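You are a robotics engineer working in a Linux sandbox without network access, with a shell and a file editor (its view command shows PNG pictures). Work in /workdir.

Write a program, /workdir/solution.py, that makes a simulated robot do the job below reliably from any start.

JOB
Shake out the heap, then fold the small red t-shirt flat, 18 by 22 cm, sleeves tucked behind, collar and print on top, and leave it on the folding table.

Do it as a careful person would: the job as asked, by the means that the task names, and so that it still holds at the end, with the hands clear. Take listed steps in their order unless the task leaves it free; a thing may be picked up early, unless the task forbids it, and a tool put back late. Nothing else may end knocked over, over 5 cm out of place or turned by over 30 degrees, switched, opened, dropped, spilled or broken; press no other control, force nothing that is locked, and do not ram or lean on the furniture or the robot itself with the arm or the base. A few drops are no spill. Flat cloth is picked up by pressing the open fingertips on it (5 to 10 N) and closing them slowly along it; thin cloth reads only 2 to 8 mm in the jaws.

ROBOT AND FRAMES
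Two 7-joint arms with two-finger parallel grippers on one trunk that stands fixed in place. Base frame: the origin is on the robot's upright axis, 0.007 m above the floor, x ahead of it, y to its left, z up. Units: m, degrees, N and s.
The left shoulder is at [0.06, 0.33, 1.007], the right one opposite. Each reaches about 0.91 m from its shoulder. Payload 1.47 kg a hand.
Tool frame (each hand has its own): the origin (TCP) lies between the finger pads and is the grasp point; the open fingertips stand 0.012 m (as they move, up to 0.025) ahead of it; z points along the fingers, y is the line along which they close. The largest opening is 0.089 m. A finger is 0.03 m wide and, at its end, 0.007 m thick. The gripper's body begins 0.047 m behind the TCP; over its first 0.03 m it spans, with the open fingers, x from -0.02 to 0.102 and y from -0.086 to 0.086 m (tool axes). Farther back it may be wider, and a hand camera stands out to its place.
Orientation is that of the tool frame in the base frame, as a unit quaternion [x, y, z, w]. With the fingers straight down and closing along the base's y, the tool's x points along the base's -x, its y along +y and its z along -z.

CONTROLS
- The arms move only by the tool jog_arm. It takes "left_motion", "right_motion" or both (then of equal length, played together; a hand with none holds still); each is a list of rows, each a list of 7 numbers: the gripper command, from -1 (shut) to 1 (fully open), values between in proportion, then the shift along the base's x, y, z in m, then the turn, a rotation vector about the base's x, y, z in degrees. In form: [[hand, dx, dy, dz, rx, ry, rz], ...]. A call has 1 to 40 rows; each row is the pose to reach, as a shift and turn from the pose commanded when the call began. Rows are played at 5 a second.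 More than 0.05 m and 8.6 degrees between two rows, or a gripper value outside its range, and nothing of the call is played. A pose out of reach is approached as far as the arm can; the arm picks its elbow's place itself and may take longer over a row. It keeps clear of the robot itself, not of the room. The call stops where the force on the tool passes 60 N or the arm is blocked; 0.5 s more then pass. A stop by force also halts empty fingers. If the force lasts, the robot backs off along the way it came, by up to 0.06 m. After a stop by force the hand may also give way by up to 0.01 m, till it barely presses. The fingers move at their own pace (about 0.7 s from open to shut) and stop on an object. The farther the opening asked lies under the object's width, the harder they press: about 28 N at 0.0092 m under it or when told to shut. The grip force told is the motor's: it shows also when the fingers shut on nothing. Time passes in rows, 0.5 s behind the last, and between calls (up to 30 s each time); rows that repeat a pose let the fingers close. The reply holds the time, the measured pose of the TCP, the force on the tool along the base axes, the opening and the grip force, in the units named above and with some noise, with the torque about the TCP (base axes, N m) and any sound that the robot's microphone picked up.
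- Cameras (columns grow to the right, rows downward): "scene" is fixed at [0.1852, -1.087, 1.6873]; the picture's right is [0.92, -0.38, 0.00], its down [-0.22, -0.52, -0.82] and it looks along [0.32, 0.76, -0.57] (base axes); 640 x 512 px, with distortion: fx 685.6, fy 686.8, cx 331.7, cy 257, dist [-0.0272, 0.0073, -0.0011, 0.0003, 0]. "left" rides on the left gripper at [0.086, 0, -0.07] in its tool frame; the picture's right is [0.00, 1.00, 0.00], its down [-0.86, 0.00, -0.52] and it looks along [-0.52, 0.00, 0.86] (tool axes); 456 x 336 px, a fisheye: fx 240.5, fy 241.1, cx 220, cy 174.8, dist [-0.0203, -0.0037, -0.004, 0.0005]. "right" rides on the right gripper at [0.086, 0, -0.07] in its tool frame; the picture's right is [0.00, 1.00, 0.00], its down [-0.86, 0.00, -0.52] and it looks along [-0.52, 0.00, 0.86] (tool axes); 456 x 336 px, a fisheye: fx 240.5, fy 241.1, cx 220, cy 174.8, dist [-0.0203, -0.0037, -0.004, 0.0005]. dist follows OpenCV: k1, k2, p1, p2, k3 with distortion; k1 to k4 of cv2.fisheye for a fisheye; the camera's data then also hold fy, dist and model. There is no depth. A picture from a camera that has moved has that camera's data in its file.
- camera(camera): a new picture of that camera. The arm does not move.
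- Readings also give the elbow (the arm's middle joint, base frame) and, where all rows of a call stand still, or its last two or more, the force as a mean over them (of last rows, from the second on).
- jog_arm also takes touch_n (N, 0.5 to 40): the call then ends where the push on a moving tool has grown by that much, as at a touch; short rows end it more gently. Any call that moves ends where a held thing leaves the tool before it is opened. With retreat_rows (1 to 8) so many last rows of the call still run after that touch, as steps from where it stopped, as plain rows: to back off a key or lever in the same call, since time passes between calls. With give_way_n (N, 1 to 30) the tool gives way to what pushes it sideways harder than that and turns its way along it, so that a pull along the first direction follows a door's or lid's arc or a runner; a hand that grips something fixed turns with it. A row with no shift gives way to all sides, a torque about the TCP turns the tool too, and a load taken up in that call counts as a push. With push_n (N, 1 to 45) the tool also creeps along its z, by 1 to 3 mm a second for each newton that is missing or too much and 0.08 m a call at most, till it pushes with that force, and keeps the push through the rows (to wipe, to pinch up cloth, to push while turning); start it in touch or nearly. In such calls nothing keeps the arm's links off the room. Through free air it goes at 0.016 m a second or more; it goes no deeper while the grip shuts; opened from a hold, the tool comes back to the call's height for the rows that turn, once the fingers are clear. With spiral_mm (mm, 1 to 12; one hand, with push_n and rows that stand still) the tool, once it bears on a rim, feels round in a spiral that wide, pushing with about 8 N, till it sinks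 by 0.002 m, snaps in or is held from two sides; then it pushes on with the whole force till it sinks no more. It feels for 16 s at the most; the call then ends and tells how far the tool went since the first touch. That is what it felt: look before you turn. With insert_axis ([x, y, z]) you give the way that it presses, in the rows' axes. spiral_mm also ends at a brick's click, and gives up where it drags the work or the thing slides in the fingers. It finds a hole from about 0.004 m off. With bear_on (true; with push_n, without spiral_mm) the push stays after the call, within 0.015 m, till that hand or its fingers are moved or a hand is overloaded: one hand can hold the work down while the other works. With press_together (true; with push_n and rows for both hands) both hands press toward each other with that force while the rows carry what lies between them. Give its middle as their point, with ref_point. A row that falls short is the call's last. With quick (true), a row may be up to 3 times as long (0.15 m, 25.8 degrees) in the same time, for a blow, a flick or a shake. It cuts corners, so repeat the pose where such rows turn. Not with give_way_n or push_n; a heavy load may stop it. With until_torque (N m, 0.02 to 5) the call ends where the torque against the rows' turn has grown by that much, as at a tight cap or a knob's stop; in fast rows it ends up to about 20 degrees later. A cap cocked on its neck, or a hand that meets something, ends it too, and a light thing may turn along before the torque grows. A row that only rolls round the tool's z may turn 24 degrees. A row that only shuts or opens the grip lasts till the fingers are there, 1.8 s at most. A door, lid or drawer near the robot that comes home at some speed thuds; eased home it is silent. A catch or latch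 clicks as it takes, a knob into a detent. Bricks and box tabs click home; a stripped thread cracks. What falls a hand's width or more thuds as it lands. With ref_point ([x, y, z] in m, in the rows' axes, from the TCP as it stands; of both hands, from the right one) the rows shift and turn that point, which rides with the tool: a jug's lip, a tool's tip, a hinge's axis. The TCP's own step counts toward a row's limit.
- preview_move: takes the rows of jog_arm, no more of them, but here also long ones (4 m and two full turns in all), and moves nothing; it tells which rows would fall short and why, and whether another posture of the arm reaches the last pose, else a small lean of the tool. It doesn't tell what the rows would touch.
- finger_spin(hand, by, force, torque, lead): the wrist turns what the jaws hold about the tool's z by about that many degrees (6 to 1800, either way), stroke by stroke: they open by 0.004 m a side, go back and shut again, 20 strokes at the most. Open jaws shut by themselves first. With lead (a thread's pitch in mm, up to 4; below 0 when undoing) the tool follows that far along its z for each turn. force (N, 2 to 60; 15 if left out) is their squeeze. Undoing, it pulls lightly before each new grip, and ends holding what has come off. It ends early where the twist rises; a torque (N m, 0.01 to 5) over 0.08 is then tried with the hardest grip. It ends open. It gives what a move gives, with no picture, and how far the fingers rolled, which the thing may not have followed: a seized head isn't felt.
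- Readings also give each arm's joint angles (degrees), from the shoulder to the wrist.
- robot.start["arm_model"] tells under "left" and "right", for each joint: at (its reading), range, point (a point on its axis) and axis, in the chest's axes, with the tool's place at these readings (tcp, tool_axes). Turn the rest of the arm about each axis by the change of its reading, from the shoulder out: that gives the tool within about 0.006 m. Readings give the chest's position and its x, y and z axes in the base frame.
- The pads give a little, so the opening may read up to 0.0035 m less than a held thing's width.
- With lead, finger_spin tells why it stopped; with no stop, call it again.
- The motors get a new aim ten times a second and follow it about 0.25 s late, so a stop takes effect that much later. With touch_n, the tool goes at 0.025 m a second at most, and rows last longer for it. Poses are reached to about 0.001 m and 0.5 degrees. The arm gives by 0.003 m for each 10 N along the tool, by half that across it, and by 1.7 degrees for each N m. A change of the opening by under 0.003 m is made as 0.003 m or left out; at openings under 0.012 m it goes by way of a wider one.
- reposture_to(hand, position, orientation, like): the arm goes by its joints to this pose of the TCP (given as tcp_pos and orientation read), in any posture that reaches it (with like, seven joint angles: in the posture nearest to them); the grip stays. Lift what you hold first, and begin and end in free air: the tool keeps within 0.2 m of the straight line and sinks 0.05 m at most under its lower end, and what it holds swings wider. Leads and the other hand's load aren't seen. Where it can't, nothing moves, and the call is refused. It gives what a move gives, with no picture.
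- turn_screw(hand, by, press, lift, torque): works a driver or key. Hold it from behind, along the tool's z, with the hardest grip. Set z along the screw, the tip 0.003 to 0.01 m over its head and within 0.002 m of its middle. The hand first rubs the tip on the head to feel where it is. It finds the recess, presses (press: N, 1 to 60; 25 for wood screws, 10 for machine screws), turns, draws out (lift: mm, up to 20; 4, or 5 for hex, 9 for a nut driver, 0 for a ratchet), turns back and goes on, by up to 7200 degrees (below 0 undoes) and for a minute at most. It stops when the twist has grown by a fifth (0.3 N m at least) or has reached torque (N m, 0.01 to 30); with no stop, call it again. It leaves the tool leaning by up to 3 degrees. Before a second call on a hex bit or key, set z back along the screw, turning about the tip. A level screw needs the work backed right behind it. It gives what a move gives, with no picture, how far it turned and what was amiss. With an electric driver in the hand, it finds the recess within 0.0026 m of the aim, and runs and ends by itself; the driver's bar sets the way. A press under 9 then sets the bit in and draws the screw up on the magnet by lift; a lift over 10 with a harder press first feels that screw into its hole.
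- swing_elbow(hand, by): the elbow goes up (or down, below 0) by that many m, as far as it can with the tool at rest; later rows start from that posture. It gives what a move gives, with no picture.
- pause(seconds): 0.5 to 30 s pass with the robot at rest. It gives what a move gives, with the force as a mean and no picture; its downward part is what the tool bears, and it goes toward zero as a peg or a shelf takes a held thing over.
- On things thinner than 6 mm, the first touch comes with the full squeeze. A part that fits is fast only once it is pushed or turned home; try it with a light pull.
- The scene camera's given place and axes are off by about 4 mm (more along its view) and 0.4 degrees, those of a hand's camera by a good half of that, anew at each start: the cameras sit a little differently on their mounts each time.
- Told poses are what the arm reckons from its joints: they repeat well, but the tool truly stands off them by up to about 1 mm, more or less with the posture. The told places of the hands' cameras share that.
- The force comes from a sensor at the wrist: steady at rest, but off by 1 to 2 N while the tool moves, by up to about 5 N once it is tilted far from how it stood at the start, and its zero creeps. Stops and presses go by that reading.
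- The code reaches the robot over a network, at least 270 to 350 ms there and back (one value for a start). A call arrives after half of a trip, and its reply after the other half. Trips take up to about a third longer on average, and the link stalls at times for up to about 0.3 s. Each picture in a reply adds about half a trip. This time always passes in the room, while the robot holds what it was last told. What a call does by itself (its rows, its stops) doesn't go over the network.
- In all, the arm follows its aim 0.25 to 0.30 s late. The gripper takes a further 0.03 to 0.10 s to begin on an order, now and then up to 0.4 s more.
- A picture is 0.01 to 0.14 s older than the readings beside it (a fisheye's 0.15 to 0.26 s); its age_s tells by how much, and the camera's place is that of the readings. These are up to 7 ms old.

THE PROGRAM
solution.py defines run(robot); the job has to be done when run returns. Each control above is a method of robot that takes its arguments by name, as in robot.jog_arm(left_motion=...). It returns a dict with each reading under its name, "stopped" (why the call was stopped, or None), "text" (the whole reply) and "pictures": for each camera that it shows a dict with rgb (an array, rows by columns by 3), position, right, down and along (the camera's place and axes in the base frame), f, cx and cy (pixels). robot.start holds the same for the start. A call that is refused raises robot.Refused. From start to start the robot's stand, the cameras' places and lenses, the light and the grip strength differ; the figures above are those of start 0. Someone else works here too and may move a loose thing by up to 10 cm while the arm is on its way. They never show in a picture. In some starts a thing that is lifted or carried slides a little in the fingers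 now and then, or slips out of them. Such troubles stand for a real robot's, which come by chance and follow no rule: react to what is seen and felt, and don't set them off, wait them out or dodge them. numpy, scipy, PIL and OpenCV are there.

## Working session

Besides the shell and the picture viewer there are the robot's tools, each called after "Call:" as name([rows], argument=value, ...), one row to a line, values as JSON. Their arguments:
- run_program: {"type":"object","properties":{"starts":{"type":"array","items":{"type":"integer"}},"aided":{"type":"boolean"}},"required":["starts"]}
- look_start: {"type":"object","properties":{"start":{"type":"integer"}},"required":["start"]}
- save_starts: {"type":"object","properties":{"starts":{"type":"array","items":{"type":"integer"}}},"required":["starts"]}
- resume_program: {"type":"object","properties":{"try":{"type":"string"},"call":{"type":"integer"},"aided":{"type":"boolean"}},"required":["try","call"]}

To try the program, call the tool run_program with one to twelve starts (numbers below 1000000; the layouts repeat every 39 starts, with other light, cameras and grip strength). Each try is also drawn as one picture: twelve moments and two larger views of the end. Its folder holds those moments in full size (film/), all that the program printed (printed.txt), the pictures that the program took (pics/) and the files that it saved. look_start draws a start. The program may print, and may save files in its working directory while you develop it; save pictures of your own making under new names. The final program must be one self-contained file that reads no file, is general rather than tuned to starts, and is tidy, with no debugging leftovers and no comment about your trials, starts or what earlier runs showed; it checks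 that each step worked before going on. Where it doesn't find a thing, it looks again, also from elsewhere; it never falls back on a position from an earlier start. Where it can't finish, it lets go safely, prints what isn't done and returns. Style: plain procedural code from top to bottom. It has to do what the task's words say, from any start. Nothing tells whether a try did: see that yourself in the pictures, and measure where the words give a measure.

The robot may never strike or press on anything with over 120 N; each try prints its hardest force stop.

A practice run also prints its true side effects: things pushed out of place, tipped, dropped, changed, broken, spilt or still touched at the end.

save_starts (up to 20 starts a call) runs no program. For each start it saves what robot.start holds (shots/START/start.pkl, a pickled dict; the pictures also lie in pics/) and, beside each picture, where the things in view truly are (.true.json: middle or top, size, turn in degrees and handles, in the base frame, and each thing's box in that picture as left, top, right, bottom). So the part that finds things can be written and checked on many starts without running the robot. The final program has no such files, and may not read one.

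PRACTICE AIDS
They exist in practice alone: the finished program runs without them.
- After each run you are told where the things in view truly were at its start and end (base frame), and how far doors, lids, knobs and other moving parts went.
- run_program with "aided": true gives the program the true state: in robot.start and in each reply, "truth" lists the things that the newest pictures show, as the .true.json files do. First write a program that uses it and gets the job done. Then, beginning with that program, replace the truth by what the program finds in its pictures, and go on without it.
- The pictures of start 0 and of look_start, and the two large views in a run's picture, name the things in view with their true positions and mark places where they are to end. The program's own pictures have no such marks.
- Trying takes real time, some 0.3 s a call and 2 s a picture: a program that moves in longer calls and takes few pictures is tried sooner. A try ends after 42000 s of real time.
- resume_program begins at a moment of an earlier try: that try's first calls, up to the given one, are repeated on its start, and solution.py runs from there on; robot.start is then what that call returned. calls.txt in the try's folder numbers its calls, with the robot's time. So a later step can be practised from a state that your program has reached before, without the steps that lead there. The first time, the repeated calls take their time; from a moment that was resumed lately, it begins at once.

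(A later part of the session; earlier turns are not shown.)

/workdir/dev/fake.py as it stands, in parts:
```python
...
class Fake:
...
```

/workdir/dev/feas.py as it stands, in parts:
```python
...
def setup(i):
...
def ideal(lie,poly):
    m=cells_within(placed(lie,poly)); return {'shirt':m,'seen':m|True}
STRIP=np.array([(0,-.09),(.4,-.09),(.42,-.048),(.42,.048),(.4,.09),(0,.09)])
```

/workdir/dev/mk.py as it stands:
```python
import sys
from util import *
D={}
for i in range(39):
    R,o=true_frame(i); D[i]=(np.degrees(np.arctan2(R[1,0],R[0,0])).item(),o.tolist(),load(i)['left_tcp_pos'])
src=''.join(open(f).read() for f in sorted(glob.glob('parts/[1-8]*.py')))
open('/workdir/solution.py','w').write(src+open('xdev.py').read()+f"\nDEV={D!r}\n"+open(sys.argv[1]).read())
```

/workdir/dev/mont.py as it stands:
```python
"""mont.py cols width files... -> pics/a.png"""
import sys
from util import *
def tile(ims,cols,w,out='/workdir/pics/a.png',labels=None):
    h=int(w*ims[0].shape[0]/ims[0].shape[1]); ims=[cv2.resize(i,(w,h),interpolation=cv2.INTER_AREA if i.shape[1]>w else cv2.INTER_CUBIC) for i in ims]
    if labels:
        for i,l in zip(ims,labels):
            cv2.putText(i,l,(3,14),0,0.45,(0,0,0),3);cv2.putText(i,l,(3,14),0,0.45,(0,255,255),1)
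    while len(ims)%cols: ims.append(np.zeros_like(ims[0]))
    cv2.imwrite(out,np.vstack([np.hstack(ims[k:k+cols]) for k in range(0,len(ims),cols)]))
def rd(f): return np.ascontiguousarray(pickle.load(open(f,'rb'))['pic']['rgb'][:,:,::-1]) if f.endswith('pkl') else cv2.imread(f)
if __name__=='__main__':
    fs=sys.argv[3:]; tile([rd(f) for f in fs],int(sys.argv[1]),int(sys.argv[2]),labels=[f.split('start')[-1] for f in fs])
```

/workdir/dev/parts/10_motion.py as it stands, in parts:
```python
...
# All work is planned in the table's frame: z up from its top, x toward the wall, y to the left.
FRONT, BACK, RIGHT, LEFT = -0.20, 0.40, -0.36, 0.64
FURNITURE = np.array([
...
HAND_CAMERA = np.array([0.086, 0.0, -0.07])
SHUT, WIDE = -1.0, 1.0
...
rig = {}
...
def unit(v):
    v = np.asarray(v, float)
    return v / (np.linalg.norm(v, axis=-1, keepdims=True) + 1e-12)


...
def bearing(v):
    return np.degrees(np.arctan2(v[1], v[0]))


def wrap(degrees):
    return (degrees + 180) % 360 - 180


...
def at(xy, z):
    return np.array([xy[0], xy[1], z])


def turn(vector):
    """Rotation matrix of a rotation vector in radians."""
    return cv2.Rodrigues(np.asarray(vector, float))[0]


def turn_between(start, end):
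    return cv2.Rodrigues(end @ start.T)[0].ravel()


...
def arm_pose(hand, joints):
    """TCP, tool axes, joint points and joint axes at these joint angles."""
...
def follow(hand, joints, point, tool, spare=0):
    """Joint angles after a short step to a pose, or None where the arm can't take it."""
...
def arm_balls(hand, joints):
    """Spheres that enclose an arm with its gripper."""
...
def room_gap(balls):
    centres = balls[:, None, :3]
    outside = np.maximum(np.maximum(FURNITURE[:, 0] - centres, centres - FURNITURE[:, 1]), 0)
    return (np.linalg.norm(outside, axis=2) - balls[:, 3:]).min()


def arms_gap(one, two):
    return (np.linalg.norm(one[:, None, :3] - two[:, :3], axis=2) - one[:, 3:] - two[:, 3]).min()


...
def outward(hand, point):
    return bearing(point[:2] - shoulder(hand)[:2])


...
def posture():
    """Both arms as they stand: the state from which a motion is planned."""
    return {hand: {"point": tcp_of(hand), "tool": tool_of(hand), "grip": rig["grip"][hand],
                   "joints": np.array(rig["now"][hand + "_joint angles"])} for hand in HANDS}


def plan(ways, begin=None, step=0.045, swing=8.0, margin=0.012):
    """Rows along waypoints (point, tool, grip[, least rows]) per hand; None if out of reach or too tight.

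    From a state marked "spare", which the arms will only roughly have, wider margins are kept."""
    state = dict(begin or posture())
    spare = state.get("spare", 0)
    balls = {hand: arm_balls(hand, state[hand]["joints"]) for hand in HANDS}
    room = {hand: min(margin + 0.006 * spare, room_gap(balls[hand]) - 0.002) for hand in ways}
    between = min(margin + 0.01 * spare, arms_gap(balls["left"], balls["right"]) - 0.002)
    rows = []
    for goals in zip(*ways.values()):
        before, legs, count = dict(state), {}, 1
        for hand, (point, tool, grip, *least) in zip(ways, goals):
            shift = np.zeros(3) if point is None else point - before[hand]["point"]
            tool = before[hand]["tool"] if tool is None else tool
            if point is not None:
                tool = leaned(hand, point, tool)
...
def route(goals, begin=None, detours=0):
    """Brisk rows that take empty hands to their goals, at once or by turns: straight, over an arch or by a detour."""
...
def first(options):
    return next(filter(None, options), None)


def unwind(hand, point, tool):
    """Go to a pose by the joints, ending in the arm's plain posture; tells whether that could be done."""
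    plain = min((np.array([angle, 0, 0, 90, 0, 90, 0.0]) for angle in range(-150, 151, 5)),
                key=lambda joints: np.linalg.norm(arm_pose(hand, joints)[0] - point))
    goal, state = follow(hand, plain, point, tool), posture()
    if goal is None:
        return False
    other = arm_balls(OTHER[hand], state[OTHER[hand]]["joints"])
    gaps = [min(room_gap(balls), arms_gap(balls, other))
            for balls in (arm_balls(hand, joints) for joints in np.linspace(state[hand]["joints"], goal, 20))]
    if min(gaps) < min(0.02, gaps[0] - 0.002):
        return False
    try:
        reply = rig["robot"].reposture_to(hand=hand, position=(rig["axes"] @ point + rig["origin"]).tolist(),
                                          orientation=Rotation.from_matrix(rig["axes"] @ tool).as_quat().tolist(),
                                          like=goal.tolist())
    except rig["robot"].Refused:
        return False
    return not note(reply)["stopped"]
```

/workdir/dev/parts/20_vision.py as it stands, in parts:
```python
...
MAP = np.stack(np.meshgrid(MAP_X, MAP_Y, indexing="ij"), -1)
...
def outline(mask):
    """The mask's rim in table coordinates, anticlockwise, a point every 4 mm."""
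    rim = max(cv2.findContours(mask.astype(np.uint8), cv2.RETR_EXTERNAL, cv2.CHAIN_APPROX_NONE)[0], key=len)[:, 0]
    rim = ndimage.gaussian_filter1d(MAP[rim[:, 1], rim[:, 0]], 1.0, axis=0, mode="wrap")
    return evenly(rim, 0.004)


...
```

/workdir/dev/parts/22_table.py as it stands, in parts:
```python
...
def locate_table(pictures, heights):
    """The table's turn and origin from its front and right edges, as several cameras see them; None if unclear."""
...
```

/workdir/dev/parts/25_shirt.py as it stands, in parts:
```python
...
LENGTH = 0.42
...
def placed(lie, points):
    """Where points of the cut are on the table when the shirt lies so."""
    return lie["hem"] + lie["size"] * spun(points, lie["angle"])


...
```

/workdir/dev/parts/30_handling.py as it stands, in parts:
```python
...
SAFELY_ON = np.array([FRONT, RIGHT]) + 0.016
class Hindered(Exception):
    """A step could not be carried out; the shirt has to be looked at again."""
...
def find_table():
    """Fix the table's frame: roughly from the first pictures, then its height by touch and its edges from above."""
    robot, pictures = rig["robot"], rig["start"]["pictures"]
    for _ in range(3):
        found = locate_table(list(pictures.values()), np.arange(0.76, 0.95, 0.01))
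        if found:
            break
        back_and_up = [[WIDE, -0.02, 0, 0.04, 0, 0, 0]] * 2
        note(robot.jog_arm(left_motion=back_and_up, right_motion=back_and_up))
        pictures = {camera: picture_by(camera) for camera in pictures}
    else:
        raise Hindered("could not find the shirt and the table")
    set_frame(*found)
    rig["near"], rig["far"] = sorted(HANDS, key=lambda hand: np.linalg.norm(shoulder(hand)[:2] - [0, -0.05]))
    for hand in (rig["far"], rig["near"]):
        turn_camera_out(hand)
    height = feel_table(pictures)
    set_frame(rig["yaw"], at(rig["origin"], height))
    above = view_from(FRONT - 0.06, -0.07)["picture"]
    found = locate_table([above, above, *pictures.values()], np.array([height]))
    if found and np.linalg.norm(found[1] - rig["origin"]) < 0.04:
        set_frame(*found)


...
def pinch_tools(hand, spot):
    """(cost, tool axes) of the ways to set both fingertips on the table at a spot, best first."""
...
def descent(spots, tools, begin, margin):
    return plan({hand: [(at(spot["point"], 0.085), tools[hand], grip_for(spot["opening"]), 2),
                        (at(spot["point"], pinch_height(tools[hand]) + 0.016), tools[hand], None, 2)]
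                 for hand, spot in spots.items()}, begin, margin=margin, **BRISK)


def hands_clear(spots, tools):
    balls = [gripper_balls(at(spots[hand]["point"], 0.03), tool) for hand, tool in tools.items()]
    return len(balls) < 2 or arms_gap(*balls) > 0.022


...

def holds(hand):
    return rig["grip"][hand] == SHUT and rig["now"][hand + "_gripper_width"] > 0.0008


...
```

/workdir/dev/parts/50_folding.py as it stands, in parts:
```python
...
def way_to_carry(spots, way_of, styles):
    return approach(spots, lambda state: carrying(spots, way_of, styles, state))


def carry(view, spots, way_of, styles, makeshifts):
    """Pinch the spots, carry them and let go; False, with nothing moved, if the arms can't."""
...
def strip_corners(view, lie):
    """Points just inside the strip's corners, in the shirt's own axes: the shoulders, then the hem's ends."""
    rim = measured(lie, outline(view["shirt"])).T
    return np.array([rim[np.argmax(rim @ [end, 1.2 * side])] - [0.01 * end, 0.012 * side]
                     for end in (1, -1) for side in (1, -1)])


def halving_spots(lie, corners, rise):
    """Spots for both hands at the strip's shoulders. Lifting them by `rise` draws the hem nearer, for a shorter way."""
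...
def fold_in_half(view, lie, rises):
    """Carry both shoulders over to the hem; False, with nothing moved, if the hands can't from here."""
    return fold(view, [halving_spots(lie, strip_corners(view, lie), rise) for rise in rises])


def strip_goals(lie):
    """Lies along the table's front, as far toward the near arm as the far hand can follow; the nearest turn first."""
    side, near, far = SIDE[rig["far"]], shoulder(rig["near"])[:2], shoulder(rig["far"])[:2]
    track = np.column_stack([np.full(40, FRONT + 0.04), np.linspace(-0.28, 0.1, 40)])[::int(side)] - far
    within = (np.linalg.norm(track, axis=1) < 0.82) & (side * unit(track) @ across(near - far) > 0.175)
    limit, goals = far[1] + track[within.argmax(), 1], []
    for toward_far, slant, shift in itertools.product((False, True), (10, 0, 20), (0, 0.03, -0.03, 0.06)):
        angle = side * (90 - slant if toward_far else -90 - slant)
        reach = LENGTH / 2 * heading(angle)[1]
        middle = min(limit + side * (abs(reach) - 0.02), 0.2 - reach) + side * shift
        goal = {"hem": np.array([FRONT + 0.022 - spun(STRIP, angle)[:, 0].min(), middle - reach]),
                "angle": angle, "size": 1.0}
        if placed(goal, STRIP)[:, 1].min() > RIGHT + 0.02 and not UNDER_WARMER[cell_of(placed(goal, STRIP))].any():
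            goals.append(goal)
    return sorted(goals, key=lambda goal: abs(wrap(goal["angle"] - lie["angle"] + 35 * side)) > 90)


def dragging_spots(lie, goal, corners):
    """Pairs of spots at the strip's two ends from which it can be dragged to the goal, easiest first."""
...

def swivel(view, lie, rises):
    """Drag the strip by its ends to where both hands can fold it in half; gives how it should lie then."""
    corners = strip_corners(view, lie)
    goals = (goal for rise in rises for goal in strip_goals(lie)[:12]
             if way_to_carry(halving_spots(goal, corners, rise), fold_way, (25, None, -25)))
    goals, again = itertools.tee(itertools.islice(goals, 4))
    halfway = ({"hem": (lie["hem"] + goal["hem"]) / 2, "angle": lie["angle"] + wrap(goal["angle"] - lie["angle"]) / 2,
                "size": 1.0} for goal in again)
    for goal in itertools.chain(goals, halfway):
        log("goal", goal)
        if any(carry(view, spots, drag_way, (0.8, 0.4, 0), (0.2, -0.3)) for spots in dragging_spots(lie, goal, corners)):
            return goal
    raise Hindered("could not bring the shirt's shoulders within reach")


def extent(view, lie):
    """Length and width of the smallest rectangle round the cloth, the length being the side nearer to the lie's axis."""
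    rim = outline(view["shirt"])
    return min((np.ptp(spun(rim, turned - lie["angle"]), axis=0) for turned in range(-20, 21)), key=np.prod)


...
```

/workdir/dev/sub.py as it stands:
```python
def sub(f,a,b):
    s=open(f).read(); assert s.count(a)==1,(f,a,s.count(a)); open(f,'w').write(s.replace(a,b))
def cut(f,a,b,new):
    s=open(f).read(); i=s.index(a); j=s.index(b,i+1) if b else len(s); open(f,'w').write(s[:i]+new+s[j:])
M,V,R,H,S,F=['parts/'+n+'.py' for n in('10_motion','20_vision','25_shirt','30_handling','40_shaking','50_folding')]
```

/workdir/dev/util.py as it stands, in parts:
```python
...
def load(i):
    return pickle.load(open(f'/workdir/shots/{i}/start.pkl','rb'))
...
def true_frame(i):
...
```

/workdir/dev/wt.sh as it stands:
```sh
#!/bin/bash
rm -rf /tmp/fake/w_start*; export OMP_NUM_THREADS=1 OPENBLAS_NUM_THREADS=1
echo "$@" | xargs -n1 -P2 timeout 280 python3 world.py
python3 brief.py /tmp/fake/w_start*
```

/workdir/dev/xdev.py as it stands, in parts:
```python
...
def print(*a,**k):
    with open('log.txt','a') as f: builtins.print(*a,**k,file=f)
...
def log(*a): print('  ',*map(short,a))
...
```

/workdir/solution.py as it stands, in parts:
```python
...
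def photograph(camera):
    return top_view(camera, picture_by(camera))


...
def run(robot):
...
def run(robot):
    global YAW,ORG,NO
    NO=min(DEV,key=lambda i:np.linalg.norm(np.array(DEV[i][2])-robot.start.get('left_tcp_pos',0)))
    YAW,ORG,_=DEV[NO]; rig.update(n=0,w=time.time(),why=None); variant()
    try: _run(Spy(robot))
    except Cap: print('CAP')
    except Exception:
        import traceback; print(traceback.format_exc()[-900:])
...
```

```bash
cd /workdir/dev; grep -E "lie|marks|pair|laid" /tmp/fake/w_start0/log.txt | cut -c1-150; grep -E "strip|goal|carry|laid" /tmp/fake/w_start2/log.txt | head -30| tail -27 | cut -c1-200; grep -E "strip|goal|carry|laid|HIND" /tmp/fake/w_start7/log.txt | cut -c1-200 | awk 'NR<22 || /strip|True/'
```

```text
   lie 0.201 False down -5.460 [-0.406, 0.121] 0.998 area 0.027
   lie 0.458 True up -54.222 [-0.194, 0.103] 0.993 area 0.064
   pair 3.202 [-0.068, 0.176] [0.003, -0.257] [[0.015, -0.146], [0.411, 0.051]]
   laid 0.463 [0.12, 0.0] ([-0.11, -0.08] 0.000)
   lie 0.933 True up -115.766 [0.024, 0.095] 0.999 area 0.099
   pair 0.143 [-0.113, 0.152] [0.153, 0.025] [[0.008, 0.148], [0.007, -0.146]]
   laid 0.324 [0.24, 0.0] ([-0.15, -0.1] 0.000)
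   lie 1.739 True up 0.391 [-0.153, -0.095] 0.997 area 0.140
   pair 0.687 [-0.145, -0.242] [-0.146, 0.051] [[0.007, 0.147], [0.008, -0.147]]
   laid 0.315 [0.15, 0.0] ([-0.15, -0.09] 0.000)
   lie 1.407 True down 0.045 [-0.152, -0.094] 0.997 area 0.140
   marks 2 2 0 0 1 2 1 2 1 1 2 2 1 1 1 2
The shirt is shaken out and folded, and lies on the table with its collar and print on top.
   laid 0.235 [0.06, 0.0] ([-0.15, -0.12] 0.000)
   laid 0.341 [0.06, 0.0] ([-0.15, -0.07] 0.000)
   carry {right:([0.289, -0.029] [-0.282, 0.083] 0.005)} (45 25) True
   carry {right:([-0.147, 0.097] [0.268, -0.079] 0.005)} (45 25) True
   strip 0.161 0.410 {hem:[-0.019, -0.268] size:1.000 angle:73.393}
   carry {left:([0.03, 0.129] [-0.1, -0.335] 0.010) right:([0.157, 0.092] [-0.1, -0.335] 0.010)} (45 25) (right reach [0.018, 0.05, 0.079])
   carry {left:([0.03, 0.129] [-0.1, -0.335] 0.010) right:([0.157, 0.092] [-0.1, -0.335] 0.010)} (None -25) (right reach [0.018, 0.05, 0.079])
   goal {hem:[-0.089, -0.232] angle:80.000 size:1.000}
   goal {hem:[-0.089, -0.202] angle:80.000 size:1.000}
   goal {hem:[-0.089, -0.262] angle:80.000 size:1.000}
   goal {hem:[-0.088, -0.232] angle:90.000 size:1.000}
   goal {hem:[-0.054, -0.25] angle:76.697 size:1.000}
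   goal {hem:[-0.054, -0.235] angle:76.697 size:1.000}
   goal {hem:[-0.054, -0.265] angle:76.697 size:1.000}
   goal {hem:[-0.053, -0.25] angle:81.697 size:1.000}
   strip 0.161 0.409 {hem:[-0.018, -0.269] size:1.000 angle:73.551}
   carry {left:([0.028, 0.129] [-0.099, -0.336] 0.010) right:([0.156, 0.092] [-0.099, -0.336] 0.010)} (45 25) (arms [-0.023, -0.173, 0.099])
   carry {left:([0.028, 0.129] [-0.099, -0.336] 0.010) right:([0.156, 0.092] [-0.099, -0.336] 0.010)} (None -25) (arms [-0.023, -0.173, 0.099])
   goal {hem:[-0.089, -0.232] angle:80.000 size:1.000}
   goal {hem:[-0.089, -0.202] angle:80.000 size:1.000}
   goal {hem:[-0.089, -0.262] angle:80.000 size:1.000}
   goal {hem:[-0.088, -0.232] angle:90.000 size:1.000}
   goal {hem:[-0.054, -0.25] angle:76.776 size:1.000}
   goal {hem:[-0.054, -0.235] angle:76.776 size:1.000}
   goal {hem:[-0.054, -0.265] angle:76.776 size:1.000}
   goal {hem:[-0.053, -0.25] angle:81.776 size:1.000}
   strip 0.161 0.410 {hem:[-0.018, -0.268] size:1.000 angle:73.768}
   laid 0.463 [0.12, 0.0] ([-0.11, -0.07] 0.000)
   laid 0.323 [0.06, 0.0] ([-0.15, -0.1] 0.000)
   laid 0.336 [0.06, 0.0] ([-0.15, -0.11] 0.000)
   carry {right:([0.3, -0.146] [-0.295, -0.083] 0.005)} (45 25) True
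   carry {right:([-0.147, -0.271] [0.274, 0.08] 0.005)} (45 25) True
   strip 0.167 0.419 {hem:[-0.01, 0.089] size:1.000 angle:286.531}
   carry {left:([0.04, -0.309] [-0.1, 0.338] 0.010) right:([0.16, -0.274] [-0.1, 0.338] 0.010)} (45 25) (right room [0.143, -0.174, 0.154])
   carry {left:([0.04, -0.309] [-0.1, 0.338] 0.010) right:([0.16, -0.274] [-0.1, 0.338] 0.010)} (None -25) (right room [0.143, -0.174, 0.154])
   goal {hem:[-0.089, -0.184] angle:80.000 size:1.000}
   goal {hem:[-0.089, -0.214] angle:80.000 size:1.000}
   goal {hem:[-0.089, -0.184] angle:80.000 size:1.000}
   goal {hem:[-0.089, -0.244] angle:80.000 size:1.000}
   goal {hem:[-0.05, -0.047] angle:363.266 size:1.000}
   goal {hem:[-0.05, -0.062] angle:363.266 size:1.000}
   goal {hem:[-0.05, -0.047] angle:363.266 size:1.000}
   goal {hem:[-0.05, -0.077] angle:363.266 size:1.000}
   HINDERED could not bring the shirt's shoulders within reach (arms [0.013, -0.037, 0.152])
   strip 0.167 0.419 {hem:[-0.007, 0.09] size:1.000 angle:285.685}
   carry {left:([0.04, -0.309] [-0.096, 0.342] 0.010) right:([0.159, -0.277] [-0.096, 0.342] 0.010)} (45 25) (arms [0.013, -0.037, 0.152])
   carry {left:([0.04, -0.309] [-0.096, 0.342] 0.010) right:([0.159, -0.277] [-0.096, 0.342] 0.010)} (None -25) (arms [0.013, -0.037, 0.152])
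   goal {hem:[-0.088, -0.19] angle:90.000 size:1.000}
   strip 0.167 0.420 {hem:[-0.007, 0.09] size:1.000 angle:285.678}
   carry {left:([-0.063, 0.062] None None) right:([0.158, -0.276] None None)} (0.800 0.400 0) True
   strip 0.167 0.418 {hem:[-0.09, 0.363] size:1.000 angle:-89.806}
   strip 0.167 0.418 {hem:[-0.09, 0.363] size:1.000 angle:-89.802}
```

```bash
cd /workdir/dev; python3 - <<'E'
from sub import *
cut(M,'def unwind','    if goal is None','''def plain_posture(hand, point, tool):
    """Joint angles that reach a pose with the arm's rolling joints at ease; None if there are none."""
    joints = np.array([0, 0, 0, 90, 0, 90, 0.0])
    joints[0] = wrap(outward(hand, point) - outward(hand, arm_pose(hand, joints)[0])) * rig[hand]["axis"][0, 2]
    tcp, axes = arm_pose(hand, joints)[:2]
    for share in (0.25, 0.5, 0.75, 1):
        if joints is not None:
            joints = follow(hand, joints, tcp + share * (point - tcp), turn(share * turn_between(axes, tool)) @ axes)
    return joints


def unwind(hand, point, tool):
    """Go to a pose by the joints, ending in the arm's plain posture; tells whether that could be done."""
    goal, state = plain_posture(hand, point, tool), posture()
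''')
cut(H,'def hands_clear','def holds(','''def pinch_postures(hand, spot):
    """(cost, the arm's state, its spheres) of the ways in which an arm can stand at a spot."""
    options, point = [], at(spot["point"], 0.035)
    for cost, tool in pinch_tools(hand, spot):
        joints = plain_posture(hand, point, tool)
        if joints is not None and room_gap(arm_balls(hand, joints)) > 0.01:
            options.append((cost, {"point": point, "tool": tool, "joints": joints, "grip": SHUT},
                            arm_balls(hand, joints)))
    return options


def approach(spots, goes_on, begin=None, tries=25):
    """Rows that bring each hand's camera over its spot, and the tool axes to pinch with.

    `goes_on` plans, from the arms' state at the pinch, what is to follow; that has to be possible too."""
    begin, failed = {**(begin or posture()), "spare": 1}, np.empty((0, len(spots), 3, 3))
    choices = itertools.product(*[pinch_postures(hand, spot) for hand, spot in spots.items()])
    for choice in sorted(choices, key=lambda choice: sum(option[0] for option in choice)):
        _, arms, balls = zip(*choice)
        tools = {hand: arm["tool"] for hand, arm in zip(spots, arms)}
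        much_the_same = np.any(np.linalg.norm(failed - list(tools.values()), axis=(2, 3)).max(1) < 0.6)
        if much_the_same or len(balls) == 2 and arms_gap(*balls) < 0.022:
            continue
        rows = goes_on({**begin, **dict(zip(spots, arms))}) and first(
            route({hand: (at(spots[hand]["point"] - share * (tool @ HAND_CAMERA)[:2], 0.125), tool, WIDE)
                   for hand, tool in tools.items()}, begin, detours) for share, detours in ((0.8, 0), (0.0, 2)))
        down = rows and descent(spots, tools, rows[-1], 0.012)
        if down and goes_on(down[-1]):
            return rows, tools
        failed = np.append(failed, [list(tools.values())], axis=0)
        if len(failed) >= tries:
            break
    return None


''')
sub(F,'''    return sorted(goals, key=lambda goal: abs(wrap(goal["angle"] - lie["angle"] + 35 * side)) > 90)''','''    return [goal for goal in goals if abs(wrap(goal["angle"] - lie["angle"] + 40 * side)) < 100]''')
sub(F,'; the nearest turn first."""','."""')
cut(F,'def swivel','def extent','''def tug_spot(view, lie, goal):
    """A spot on the strip's rim from which one hand can draw it, unturned, toward the goal."""
    rim, middle = outline(view["shirt"]), MAP[view["shirt"]].mean(0)
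    shift = np.maximum(placed(goal, [LENGTH / 2, 0]) - middle, SAFELY_ON - rim.min(0))
    return {"point": rim[np.argmax(unit(rim - middle) @ shift)] - 0.012 * unit(shift), "closing": bearing(shift),
            "leeway": 90, "opening": 0.04, "path": [(0 * shift, 0), (shift, 0)]}


def swivel(view, lie, rises):
    """Drag the strip to where both hands can fold it in half, or a part of the way; gives how it should lie then."""
    corners = strip_corners(view, lie)
    workable = (goal for rise in rises for goal in strip_goals(lie)[:6]
                if way_to_carry(halving_spots(goal, corners, rise), fold_way, (None, 25, -25)))

    def dragged(goal):
        log("goal", goal)
        return any(carry(view, spots, drag_way, (0.8, 0.4, 0), (0.2, -0.3))
                   for spots in dragging_spots(lie, goal, corners))

    goal = first(goal for goal in itertools.islice(workable, 3) if dragged(goal))
    if goal:
        return goal
    for goal in strip_goals(lie)[:1]:
        spot, spin = tug_spot(view, lie, goal), wrap(goal["angle"] - lie["angle"])
        if np.linalg.norm(spot["path"][-1][0]) > 0.03 and carry(view, {rig["near"]: spot}, drag_way, (0,), ()):
            return {**lie, "hem": lie["hem"] + spot["path"][-1][0]}
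        halfway = {**lie, "hem": (lie["hem"] + goal["hem"]) / 2, "angle": lie["angle"] + spin / 2}
        if abs(spin) > 20 and dragged(halfway):
            return halfway
    raise Hindered("could not bring the shirt's shoulders within reach")


''')
E
cat > t39.py <<'E'
"""kinematic test of swivel + halving from ideal strips"""
from feas import *
import dv,time
dv.log=lambda *a:None
def setup2(i,y):
    lp=dv.lookout_poses; import feas; feas.lookout_poses=lambda h,n,_:lp(h,n,np.clip(y,-0.17,0.1)); setup(i)
out=[]
def carry2(view,spots,way_of,styles,mk):
    w=way_to_carry(spots,way_of,styles); s=list(spots.values())[0]
    out.append('.' if not w else f"S{s['rise']}" if 'rise' in s else f"D{len(spots)}({s['path'][-1][1]:.0f})"); return bool(w)
dv.carry=carry2
for i in map(int,sys.argv[1:]):
    out=[]
    for hem,a in(((-0.18,-0.09),0),((-0.018,-0.27),74),((-0.01,0.09),-74)):
        lie=dict(hem=np.array(hem),angle=a,size=1); t=time.time()
        for k in range(4):
            setup2(i,placed(lie,[.21,0])[1]); v=ideal(lie,STRIP)
            if fold_in_half(v,lie,(0.01,0.19,0.233) if k else (0.01,)): break
            try: lie=swivel(v,lie,(0.01,0.19,0.233))
            except Hindered: out.append('FAIL'); break
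        out.append(f' {time.time()-t:.0f}s | ')
    print(i,round(rig['yaw']),''.join(out),flush=True)
E
export OMP_NUM_THREADS=1 OPENBLAS_NUM_THREADS=1; echo 0 3 7 2 20 11 29 17 9 5 15 16 | timeout 570 xargs -n1 -P2 python3 t39.py
```

```text
0 -1 ..D2(-100)S0.01 3s | S0.01 0s | ..D2(-26)S0.01 3s | 
3 52 ..D2(100)S0.01 2s | ..D2(26)S0.01 2s | ..D2(-6).S0.01 3s | 
2 -49 ..D2(-100).S0.01 5s | ..D1(0).S0.01 3s | ..D2(-26).S0.01 5s | 
7 -39 ............D2(-45)......D2(-45)...S0.19 38s | ........D1(0)...S0.19 16s | ..D2(-16)...S0.19 13s | 
11 -49 ..D2(-100)S0.01 3s | ..D2(6).S0.01 3s | ..D2(-26)S0.01 3s | 
20 -43 ....D2(-90).....S0.233 26s | ........D1(0)...S0.19 21s | ..D2(-16).....S0.233 22s | 
17 -49 ..D2(-100)S0.01 3s | ........D1(0).S0.01 7s | ..D2(-26)S0.01 3s | 
9 -7 ..D2(-100).S0.01 4s | S0.01 0s | ..D2(-26).S0.01 4s | 
5 40 ..D2(100)S0.01 2s | ..D2(26)S0.01 2s | S0.01 0s | 
15 2 ..D2(-100)S0.01 3s | S0.01 0s | ..D2(-26)S0.01 3s | 
16 52 ..D2(100)S0.01 2s | ..D2(26)S0.01 2s | ..D2(-6).S0.01 3s | 
29 -43 .........D2(-45)......D2(-45).....S0.233 49s | ..D1(0)...S0.19 15s | .......FAIL 22s | 
```

```bash
cd /workdir/dev; python3 mk.py e15.py; time ./wt.sh 1 4 5 6 9 10 11 13 | cut -c1-330; cat > e15.py <<'E'
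SLEEVE_SLACK,STRIP_SLACK=0.12,0.02
CAP1,CAP2,WALL=900,1000,4300
def variant(): pass
_flaw=flaw_of
def flaw_of(*a):
    photograph('scene'); f=_flaw(*a); print('done' if not f else 'Not',f); return f or 'again'
E
python3 mk.py e15.py; cd /tmp; mkdir -p fake/x; cd fake/x; rm -f log.txt; python3 - <<'E'
import sys; sys.path.insert(0,'/workdir/dev')
from fake import *
sp=importlib.util.spec_from_file_location('sol','/workdir/solution.py');m=importlib.util.module_from_spec(sp);sp.loader.exec_module(m)
m.shake_out_and_fold=lambda:None
for i in range(39): m.rig.clear(); m.run(Fake(i))
E
grep -v -E "The shirt|let_go|==|felt" log.txt | cut -c1-150 | tr '\n' ' '
```

```text
1 142s |.21 |.43 HlNr |.64 HlHr |.91 Fr |.66 Fr |.43 . . SW |.43 . S.010 |.23 rect 0.163 0.219 0.991 81.200 The shirt is shaken out and folded, and lies on the table wi
4 272s |.25 |.37 ?? |.63 NlHl |.72 -CrHr |.95 |.95 ---TrHr |.96 HrTrs |.96 |.96 Fr |.7 Fr |.44 . . SW |.44 . . . . . S.233 |.32 rect 0.169 0.303 0.949 27.640 !<the print is not on top (left reach [-0.203, -0.01> |.32 -------??s |.27 -----------??s |.32 -----??s |.39
5 185s |.16 |.45 ??s short landing 0.037 |.75 TrHr short landing 0.028 |.94 HlHr |.94 . Fl |.71 Fl |.44 . . SW |.44 S.010 !<nw look at the table (right reach [-0.258, -0.288,> !<nw look at the table (right reach [-0.258, -0.288,> |.24 rect 0.175 0.223 0.932 85.920 The shirt is shaken out and folded, and lies on the table wi
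6 177s |.28 |.42 ??s |.68 TrHr |.91 |.91 HlHr |.91 Fl |.66 Fl |.44 . . SW |.44 S.010 |.23 rect 0.167 0.213 0.986 81.200 The shirt is shaken out and folded, and lies on the table wi
9 188s |.21 |.42 ?lHl |.71 --TlTr |.78 TlHl |.95 |.95 HlHr |.94 Fr |.69 Fr |.44 . . . . . . . . . . SW |.44 . S.010 |.24 rect 0.164 0.225 0.900 57.800 The shirt is shaken out and folded, and lies on the table wi
10 138s |.18 |.43 ?? |.78 HrTr |.96 |.96 Fl |.7 Fl |.44 . . . . . . . . SW |.44 S.010 |.24 rect 0.168 0.225 0.959 86.320 The shirt is shaken out and folded, and lies on the table wi
11 170s |.2 |.42 -??s |.69 --TlNr |.85 TlHl |.87 Fr |.64 Fr |.42 . . . . . . . . SW |.42 . S.010 |.22 rect 0.163 0.210 0.991 77.640 The shirt is shaken out and folded, and lies on the table wi
13 155s |.22 |.45 NlHrs |.68 HlHr |.95 Fl |.67 Fl |.44 . . . . . SW |.44 S.010 |.24 rect 0.169 0.223 0.976 85.120 The shirt is shaken out and folded, and lies on the table wi
   frame 0 -0.019 [-0.01, 0.013, 0.001]    frame 1 0.204 [-0.007, 0.01, 0.002]    frame 2 0.025 [-0.002, 0.01, 0.001]    frame 3 0.185 [-0.006, 0.014, 0.001]    frame 4 -0.222 [-0.01, 0.008, 0.001]    frame 5 -0.150 [-0.004, 0.018, -0.001]    frame 6 0.650 [-0.006, 0.016, 0.001]    frame 7 -0.592 [-0.003, 0.013, 0.003]    frame 8 -0.189 [-0.006, 0.013, 0.004]    frame 9 0.411 [-0.01, 0.017, 0.002]    frame 10 0.316 [-0.003, 0.016, 0.001]   reposture right [-36.6, 2.4, 49.4, 58.9, -18.4, 110.0, 54.2] [  4.   2.   6.  59. -16. 110.  53.] 14.9     -> [4.2, 1.6, 6.3, 59.0, -16.2, 109.6, 52.9] 14.9 None    frame 11 -0.271 [-0.002, 0.01, 0.001]    frame 12 -0.131 [-0.006, 0.016, 0.004]    frame 13 -0.136 [-0.008, 0.016, 0.002]    frame 14 0.428 [-0.006, 0.01, 0.004]    frame 15 -0.092 [-0.011, 0.015, 0.003]    frame 16 0.047 [0.001, 0.024, 0.002]    frame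 17 -0.767 [0.002, 0.01, 0.001]    frame 18 -0.412 [-0.002, 0.019, 0.003]    frame 19 -0.357 [-0.009, 0.003, 0.003]    frame 20 -0.982 [-0.002, 0.005, 0.003]    frame 21 -0.456 [-0.01, 0.007, 0.004]    frame 22 0.569 [0.001, 0.013, 0.002]    frame 23 0.576 [0.001, 0.013, 0.004]    frame 24 1.440 [0.003, 0.018, 0.004]    frame 25 -0.286 [-0.012, 0.016, 0.004]    frame 26 0.098 [-0.006, 0.011, 0.003]    frame 27 0.287 [-0.004, 0.009, 0.002]    frame 28 -0.505 [-0.009, 0.015, 0.004]    frame 29 -1.428 [-0.005, 0.019, 0.004]    frame 30 -0.557 [-0.01, 0.009, 0.002]    frame 31 -1.552 [-0.006, 0.017, 0.004]    frame 32 -0.751 [-0.002, 0.007, -0.0]    frame 33 -0.041 [-0.001, 0.011, 0.002]    frame 34 0.187 [-0.009, 0.012, 0.002]    frame 35 -0.013 [-0.01, 0.008, 0.002]    frame 36 -0.197 [0.001, 0.018, 0.004]    frame 37 -0.672 [-0.008, 0.011, 0.003]    frame 38 -0.031 [-0.01, 0.008, 0.003] 
real	4m40.120s
user	6m57.718s
sys	0m3.002s
```

```bash
cd /workdir/dev; for i in 9 10 11 4; do grep -E "strip|goal|carry.*left.*right" /tmp/fake/w_start$i/log.txt | sed 's/ None None//g; s/size:1.000//; s/(0.800 0.400 0)//' | cut -c1-170 | head -13; done; cat > t37.py <<'E'
from feas import *
E=[]
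for i in range(12):
    R,o=true_frame(i); s=load(i); a=pickle.load(open(glob.glob(f'../runs/017_start{i}/s001*')[0],'rb'))['pic']
    r=locate_table([a,a],o[2:]); E.append([r[0]-bearing(R[:2,0]),*(1000*(r[1]-o)@R)]); print(i,np.round(E[-1],1),end=' | ')
E=np.array(E); print('\n',E.mean(0).round(1),E.std(0).round(1),abs(E).max(0).round(1))
E
python3 t37.py
```

```text
   strip 0.165 0.424 {hem:[-0.146, -0.094]  angle:360.568}
   carry {left:([0.251, -0.026] [-0.349, -0.003] 0.010) right:([0.247, -0.16] [-0.349, -0.003] 0.010)} (45 25) (left room [-0.349, 0.199, 0.29])
   carry {left:([0.251, -0.026] [-0.349, -0.003] 0.010) right:([0.247, -0.16] [-0.349, -0.003] 0.010)} (None -25) (left room [-0.349, 0.199, 0.29])
   goal {hem:[-0.02, 0.182] angle:-100.000 }
   carry {left:([-0.139, -0.159]) right:([0.251, -0.026])}  (right reach [-0.004, -0.219, 0.044])
   carry {left:([-0.139, -0.159]) right:([0.247, -0.16])}  (right reach [-0.029, -0.238, 0.044])
   carry {left:([-0.139, -0.029]) right:([0.247, -0.16])}  (left room [-0.061, 0.152, 0.044])
   goal {hem:[-0.02, 0.152] angle:-100.000 }
   carry {left:([-0.139, -0.159]) right:([0.251, -0.026])}  (right reach [-0.025, -0.25, 0.044])
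   carry {left:([-0.139, -0.029]) right:([0.247, -0.16])}  (left room [-0.049, 0.139, 0.044])
   carry {left:([-0.139, -0.159]) right:([0.247, -0.16])}  (right reach [-0.029, -0.26, 0.044])
   goal {hem:[-0.088, 0.188] angle:-90.000 }
   carry {left:([-0.139, -0.159]) right:([0.251, -0.026])}  (right reach [-0.003, -0.206, 0.044])
   strip 0.167 0.427 {hem:[-0.004, 0.087]  angle:286.612}
   carry {left:([0.17, -0.273] [-0.1, 0.334] 0.010) right:([0.042, -0.31] [-0.1, 0.334] 0.010)} (45 25) (left reach [0.046, -0.221, 0.097])
   carry {left:([0.17, -0.273] [-0.1, 0.334] 0.010) right:([0.042, -0.31] [-0.1, 0.334] 0.010)} (None -25) (left reach [0.046, -0.221, 0.097])
   goal {hem:[-0.089, 0.12] angle:-80.000 }
   carry {left:([0.17, -0.273]) right:([-0.061, 0.069])}  (right reach [-0.074, 0.075, 0.044])
   carry {left:([0.042, -0.31]) right:([-0.061, 0.069])}  (right reach [-0.086, 0.081, 0.044])
   goal {hem:[-0.089, 0.09] angle:-80.000 }
   carry {left:([0.17, -0.273]) right:([-0.061, 0.069])}  (right reach [-0.074, 0.071, 0.044])
   carry {left:([0.042, -0.31]) right:([-0.061, 0.069])}  (right reach [-0.086, 0.072, 0.044])
   goal {hem:[-0.089, 0.15] angle:-80.000 }
   carry {left:([0.17, -0.273]) right:([-0.061, 0.069])}  (right reach [-0.074, 0.079, 0.044])
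   carry {left:([0.042, -0.31]) right:([-0.061, 0.069])}  (right reach [-0.086, 0.089, 0.044])
   strip 0.166 0.427 {hem:[-0.111, 0.104]  angle:286.525}
   strip 0.162 0.406 {hem:[-0.02, -0.279]  angle:74.115}
   carry {left:([0.023, 0.119] [-0.096, -0.337] 0.010) right:([0.152, 0.084] [-0.096, -0.337] 0.010)} (45 25) (right reach [0.009, 0.042, 0.041])
   carry {left:([0.023, 0.119] [-0.096, -0.337] 0.010) right:([0.152, 0.084] [-0.096, -0.337] 0.010)} (None -25) (right reach [0.009, 0.042, 0.041])
   goal {hem:[-0.089, -0.3] angle:80.000 }
   carry {left:([-0.075, -0.236]) right:([0.152, 0.084])}  (left reach [-0.148, -0.263, 0.044])
   carry {left:([-0.075, -0.236]) right:([0.023, 0.119])}  (left reach [-0.127, -0.255, 0.044])
   goal {hem:[-0.089, -0.27] angle:80.000 }
   carry {left:([-0.075, -0.236]) right:([0.152, 0.084])}  (left reach [-0.148, -0.233, 0.044])
   carry {left:([-0.075, -0.236]) right:([0.023, 0.119])}  (left reach [-0.127, -0.234, 0.044])
   goal {hem:[-0.089, -0.24] angle:80.000 }
   carry {left:([-0.075, -0.236]) right:([0.152, 0.084])}  (right room [0.106, 0.108, 0.044])
   carry {left:([-0.075, -0.236]) right:([0.023, 0.119])}  (left reach [-0.117, -0.217, 0.044])
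   strip 0.163 0.406 {hem:[-0.109, -0.296]  angle:74.111}
   strip 0.167 0.427 {hem:[-0.004, 0.083]  angle:286.266}
   carry {left:([0.039, -0.314] [-0.098, 0.336] 0.010) right:([0.168, -0.28] [-0.098, 0.336] 0.010)} (45 25) (right reach [0.089, -0.214, 0.117])
   carry {left:([0.039, -0.314] [-0.098, 0.336] 0.010) right:([0.168, -0.28] [-0.098, 0.336] 0.010)} (None -25) (right reach [0.089, -0.214, 0.117])
   goal {hem:[-0.02, 0.123] angle:-100.000 }
   carry {left:([-0.063, 0.062]) right:([0.168, -0.28])}  True
   strip 0.167 0.427 {hem:[-0.02, 0.12]  angle:-99.813}
   carry {left:([-0.156, -0.258] [0.06, 0.348] 0.010) right:([-0.025, -0.282] [0.06, 0.348] 0.010)} (45 25) (arms [-0.012, -0.21, 0.131])
   carry {left:([-0.156, -0.258] [0.06, 0.348] 0.010) right:([-0.025, -0.282] [0.06, 0.348] 0.010)} (None -25) (arms [-0.009, -0.19, 0.14])
   carry {left:([-0.156, -0.258] [0.042, 0.244] 0.190) right:([-0.025, -0.282] [0.042, 0.244] 0.190)} (45 25) (arms [-0.016, -0.23, 0.218])
   carry {left:([-0.156, -0.258] [0.042, 0.244] 0.190) right:([-0.025, -0.282] [0.042, 0.244] 0.190)} (None -25) (arms [-0.012, -0.209, 0.208])
   carry {left:([-0.156, -0.258] [0.035, 0.2] 0.233) right:([-0.025, -0.282] [0.035, 0.2] 0.233)} (45 25) (arms [-0.017, -0.239, 0.259])
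   carry {left:([-0.156, -0.258] [0.035, 0.2] 0.233) right:([-0.025, -0.282] [0.035, 0.2] 0.233)} (None -25) True
0 [-0.1  4.5  8.3  0. ] | 1 [ 0.1  3.1 13.6  0. ] | 2 [-0.1  2.5 10.   0. ] | 3 [-0.4  1.9 16.5  0. ] | 4 [-0.1  3.  10.9  0. ] | 5 [-0.   3.9 20.8  0. ] | 6 [ 0.3  5.  11.7  0. ] | 7 [-0.4  4.4 12.2  0. ] | 8 [-0.2  0.1 15.3  0. ] | 9 [ 0.2  3.6 16.2  0. ] | 10 [ 0.1  4.5 13.   0. ] | 11 [-0.1 -1.2  7.8  0. ] | 
 [-0.1  2.9 13.   0. ] [0.2 1.8 3.6 0. ] [ 0.4  5.  20.8  0. ]
```

```bash
cd /workdir/dev; python3 - <<'E'
from sub import *
sub(M,'-0.20, 0.40, -0.36, 0.64','-0.197, 0.40, -0.348, 0.64')
sub(M,'margin + 0.01 * spare','margin + 0.005 * spare')
sub(H,'arms_gap(*balls) < 0.022','arms_gap(*balls) < 0.018')
sub(H,'locate_table([above, above, *pictures.values()], np.array([height]))','locate_table([above], np.array([height]))')
sub(F,'0.012 * side]','0.01 * side]')
E
sed -i 's/locate_table(\[a,a\]/locate_table([a]/' t37.py; python3 t37.py | tail -1; python3 mk.py e15.py
```

```text
 [-0.1 -0.1  1.   0. ] [0.2 1.8 3.6 0. ] [0.4 4.2 8.8 0. ]
```

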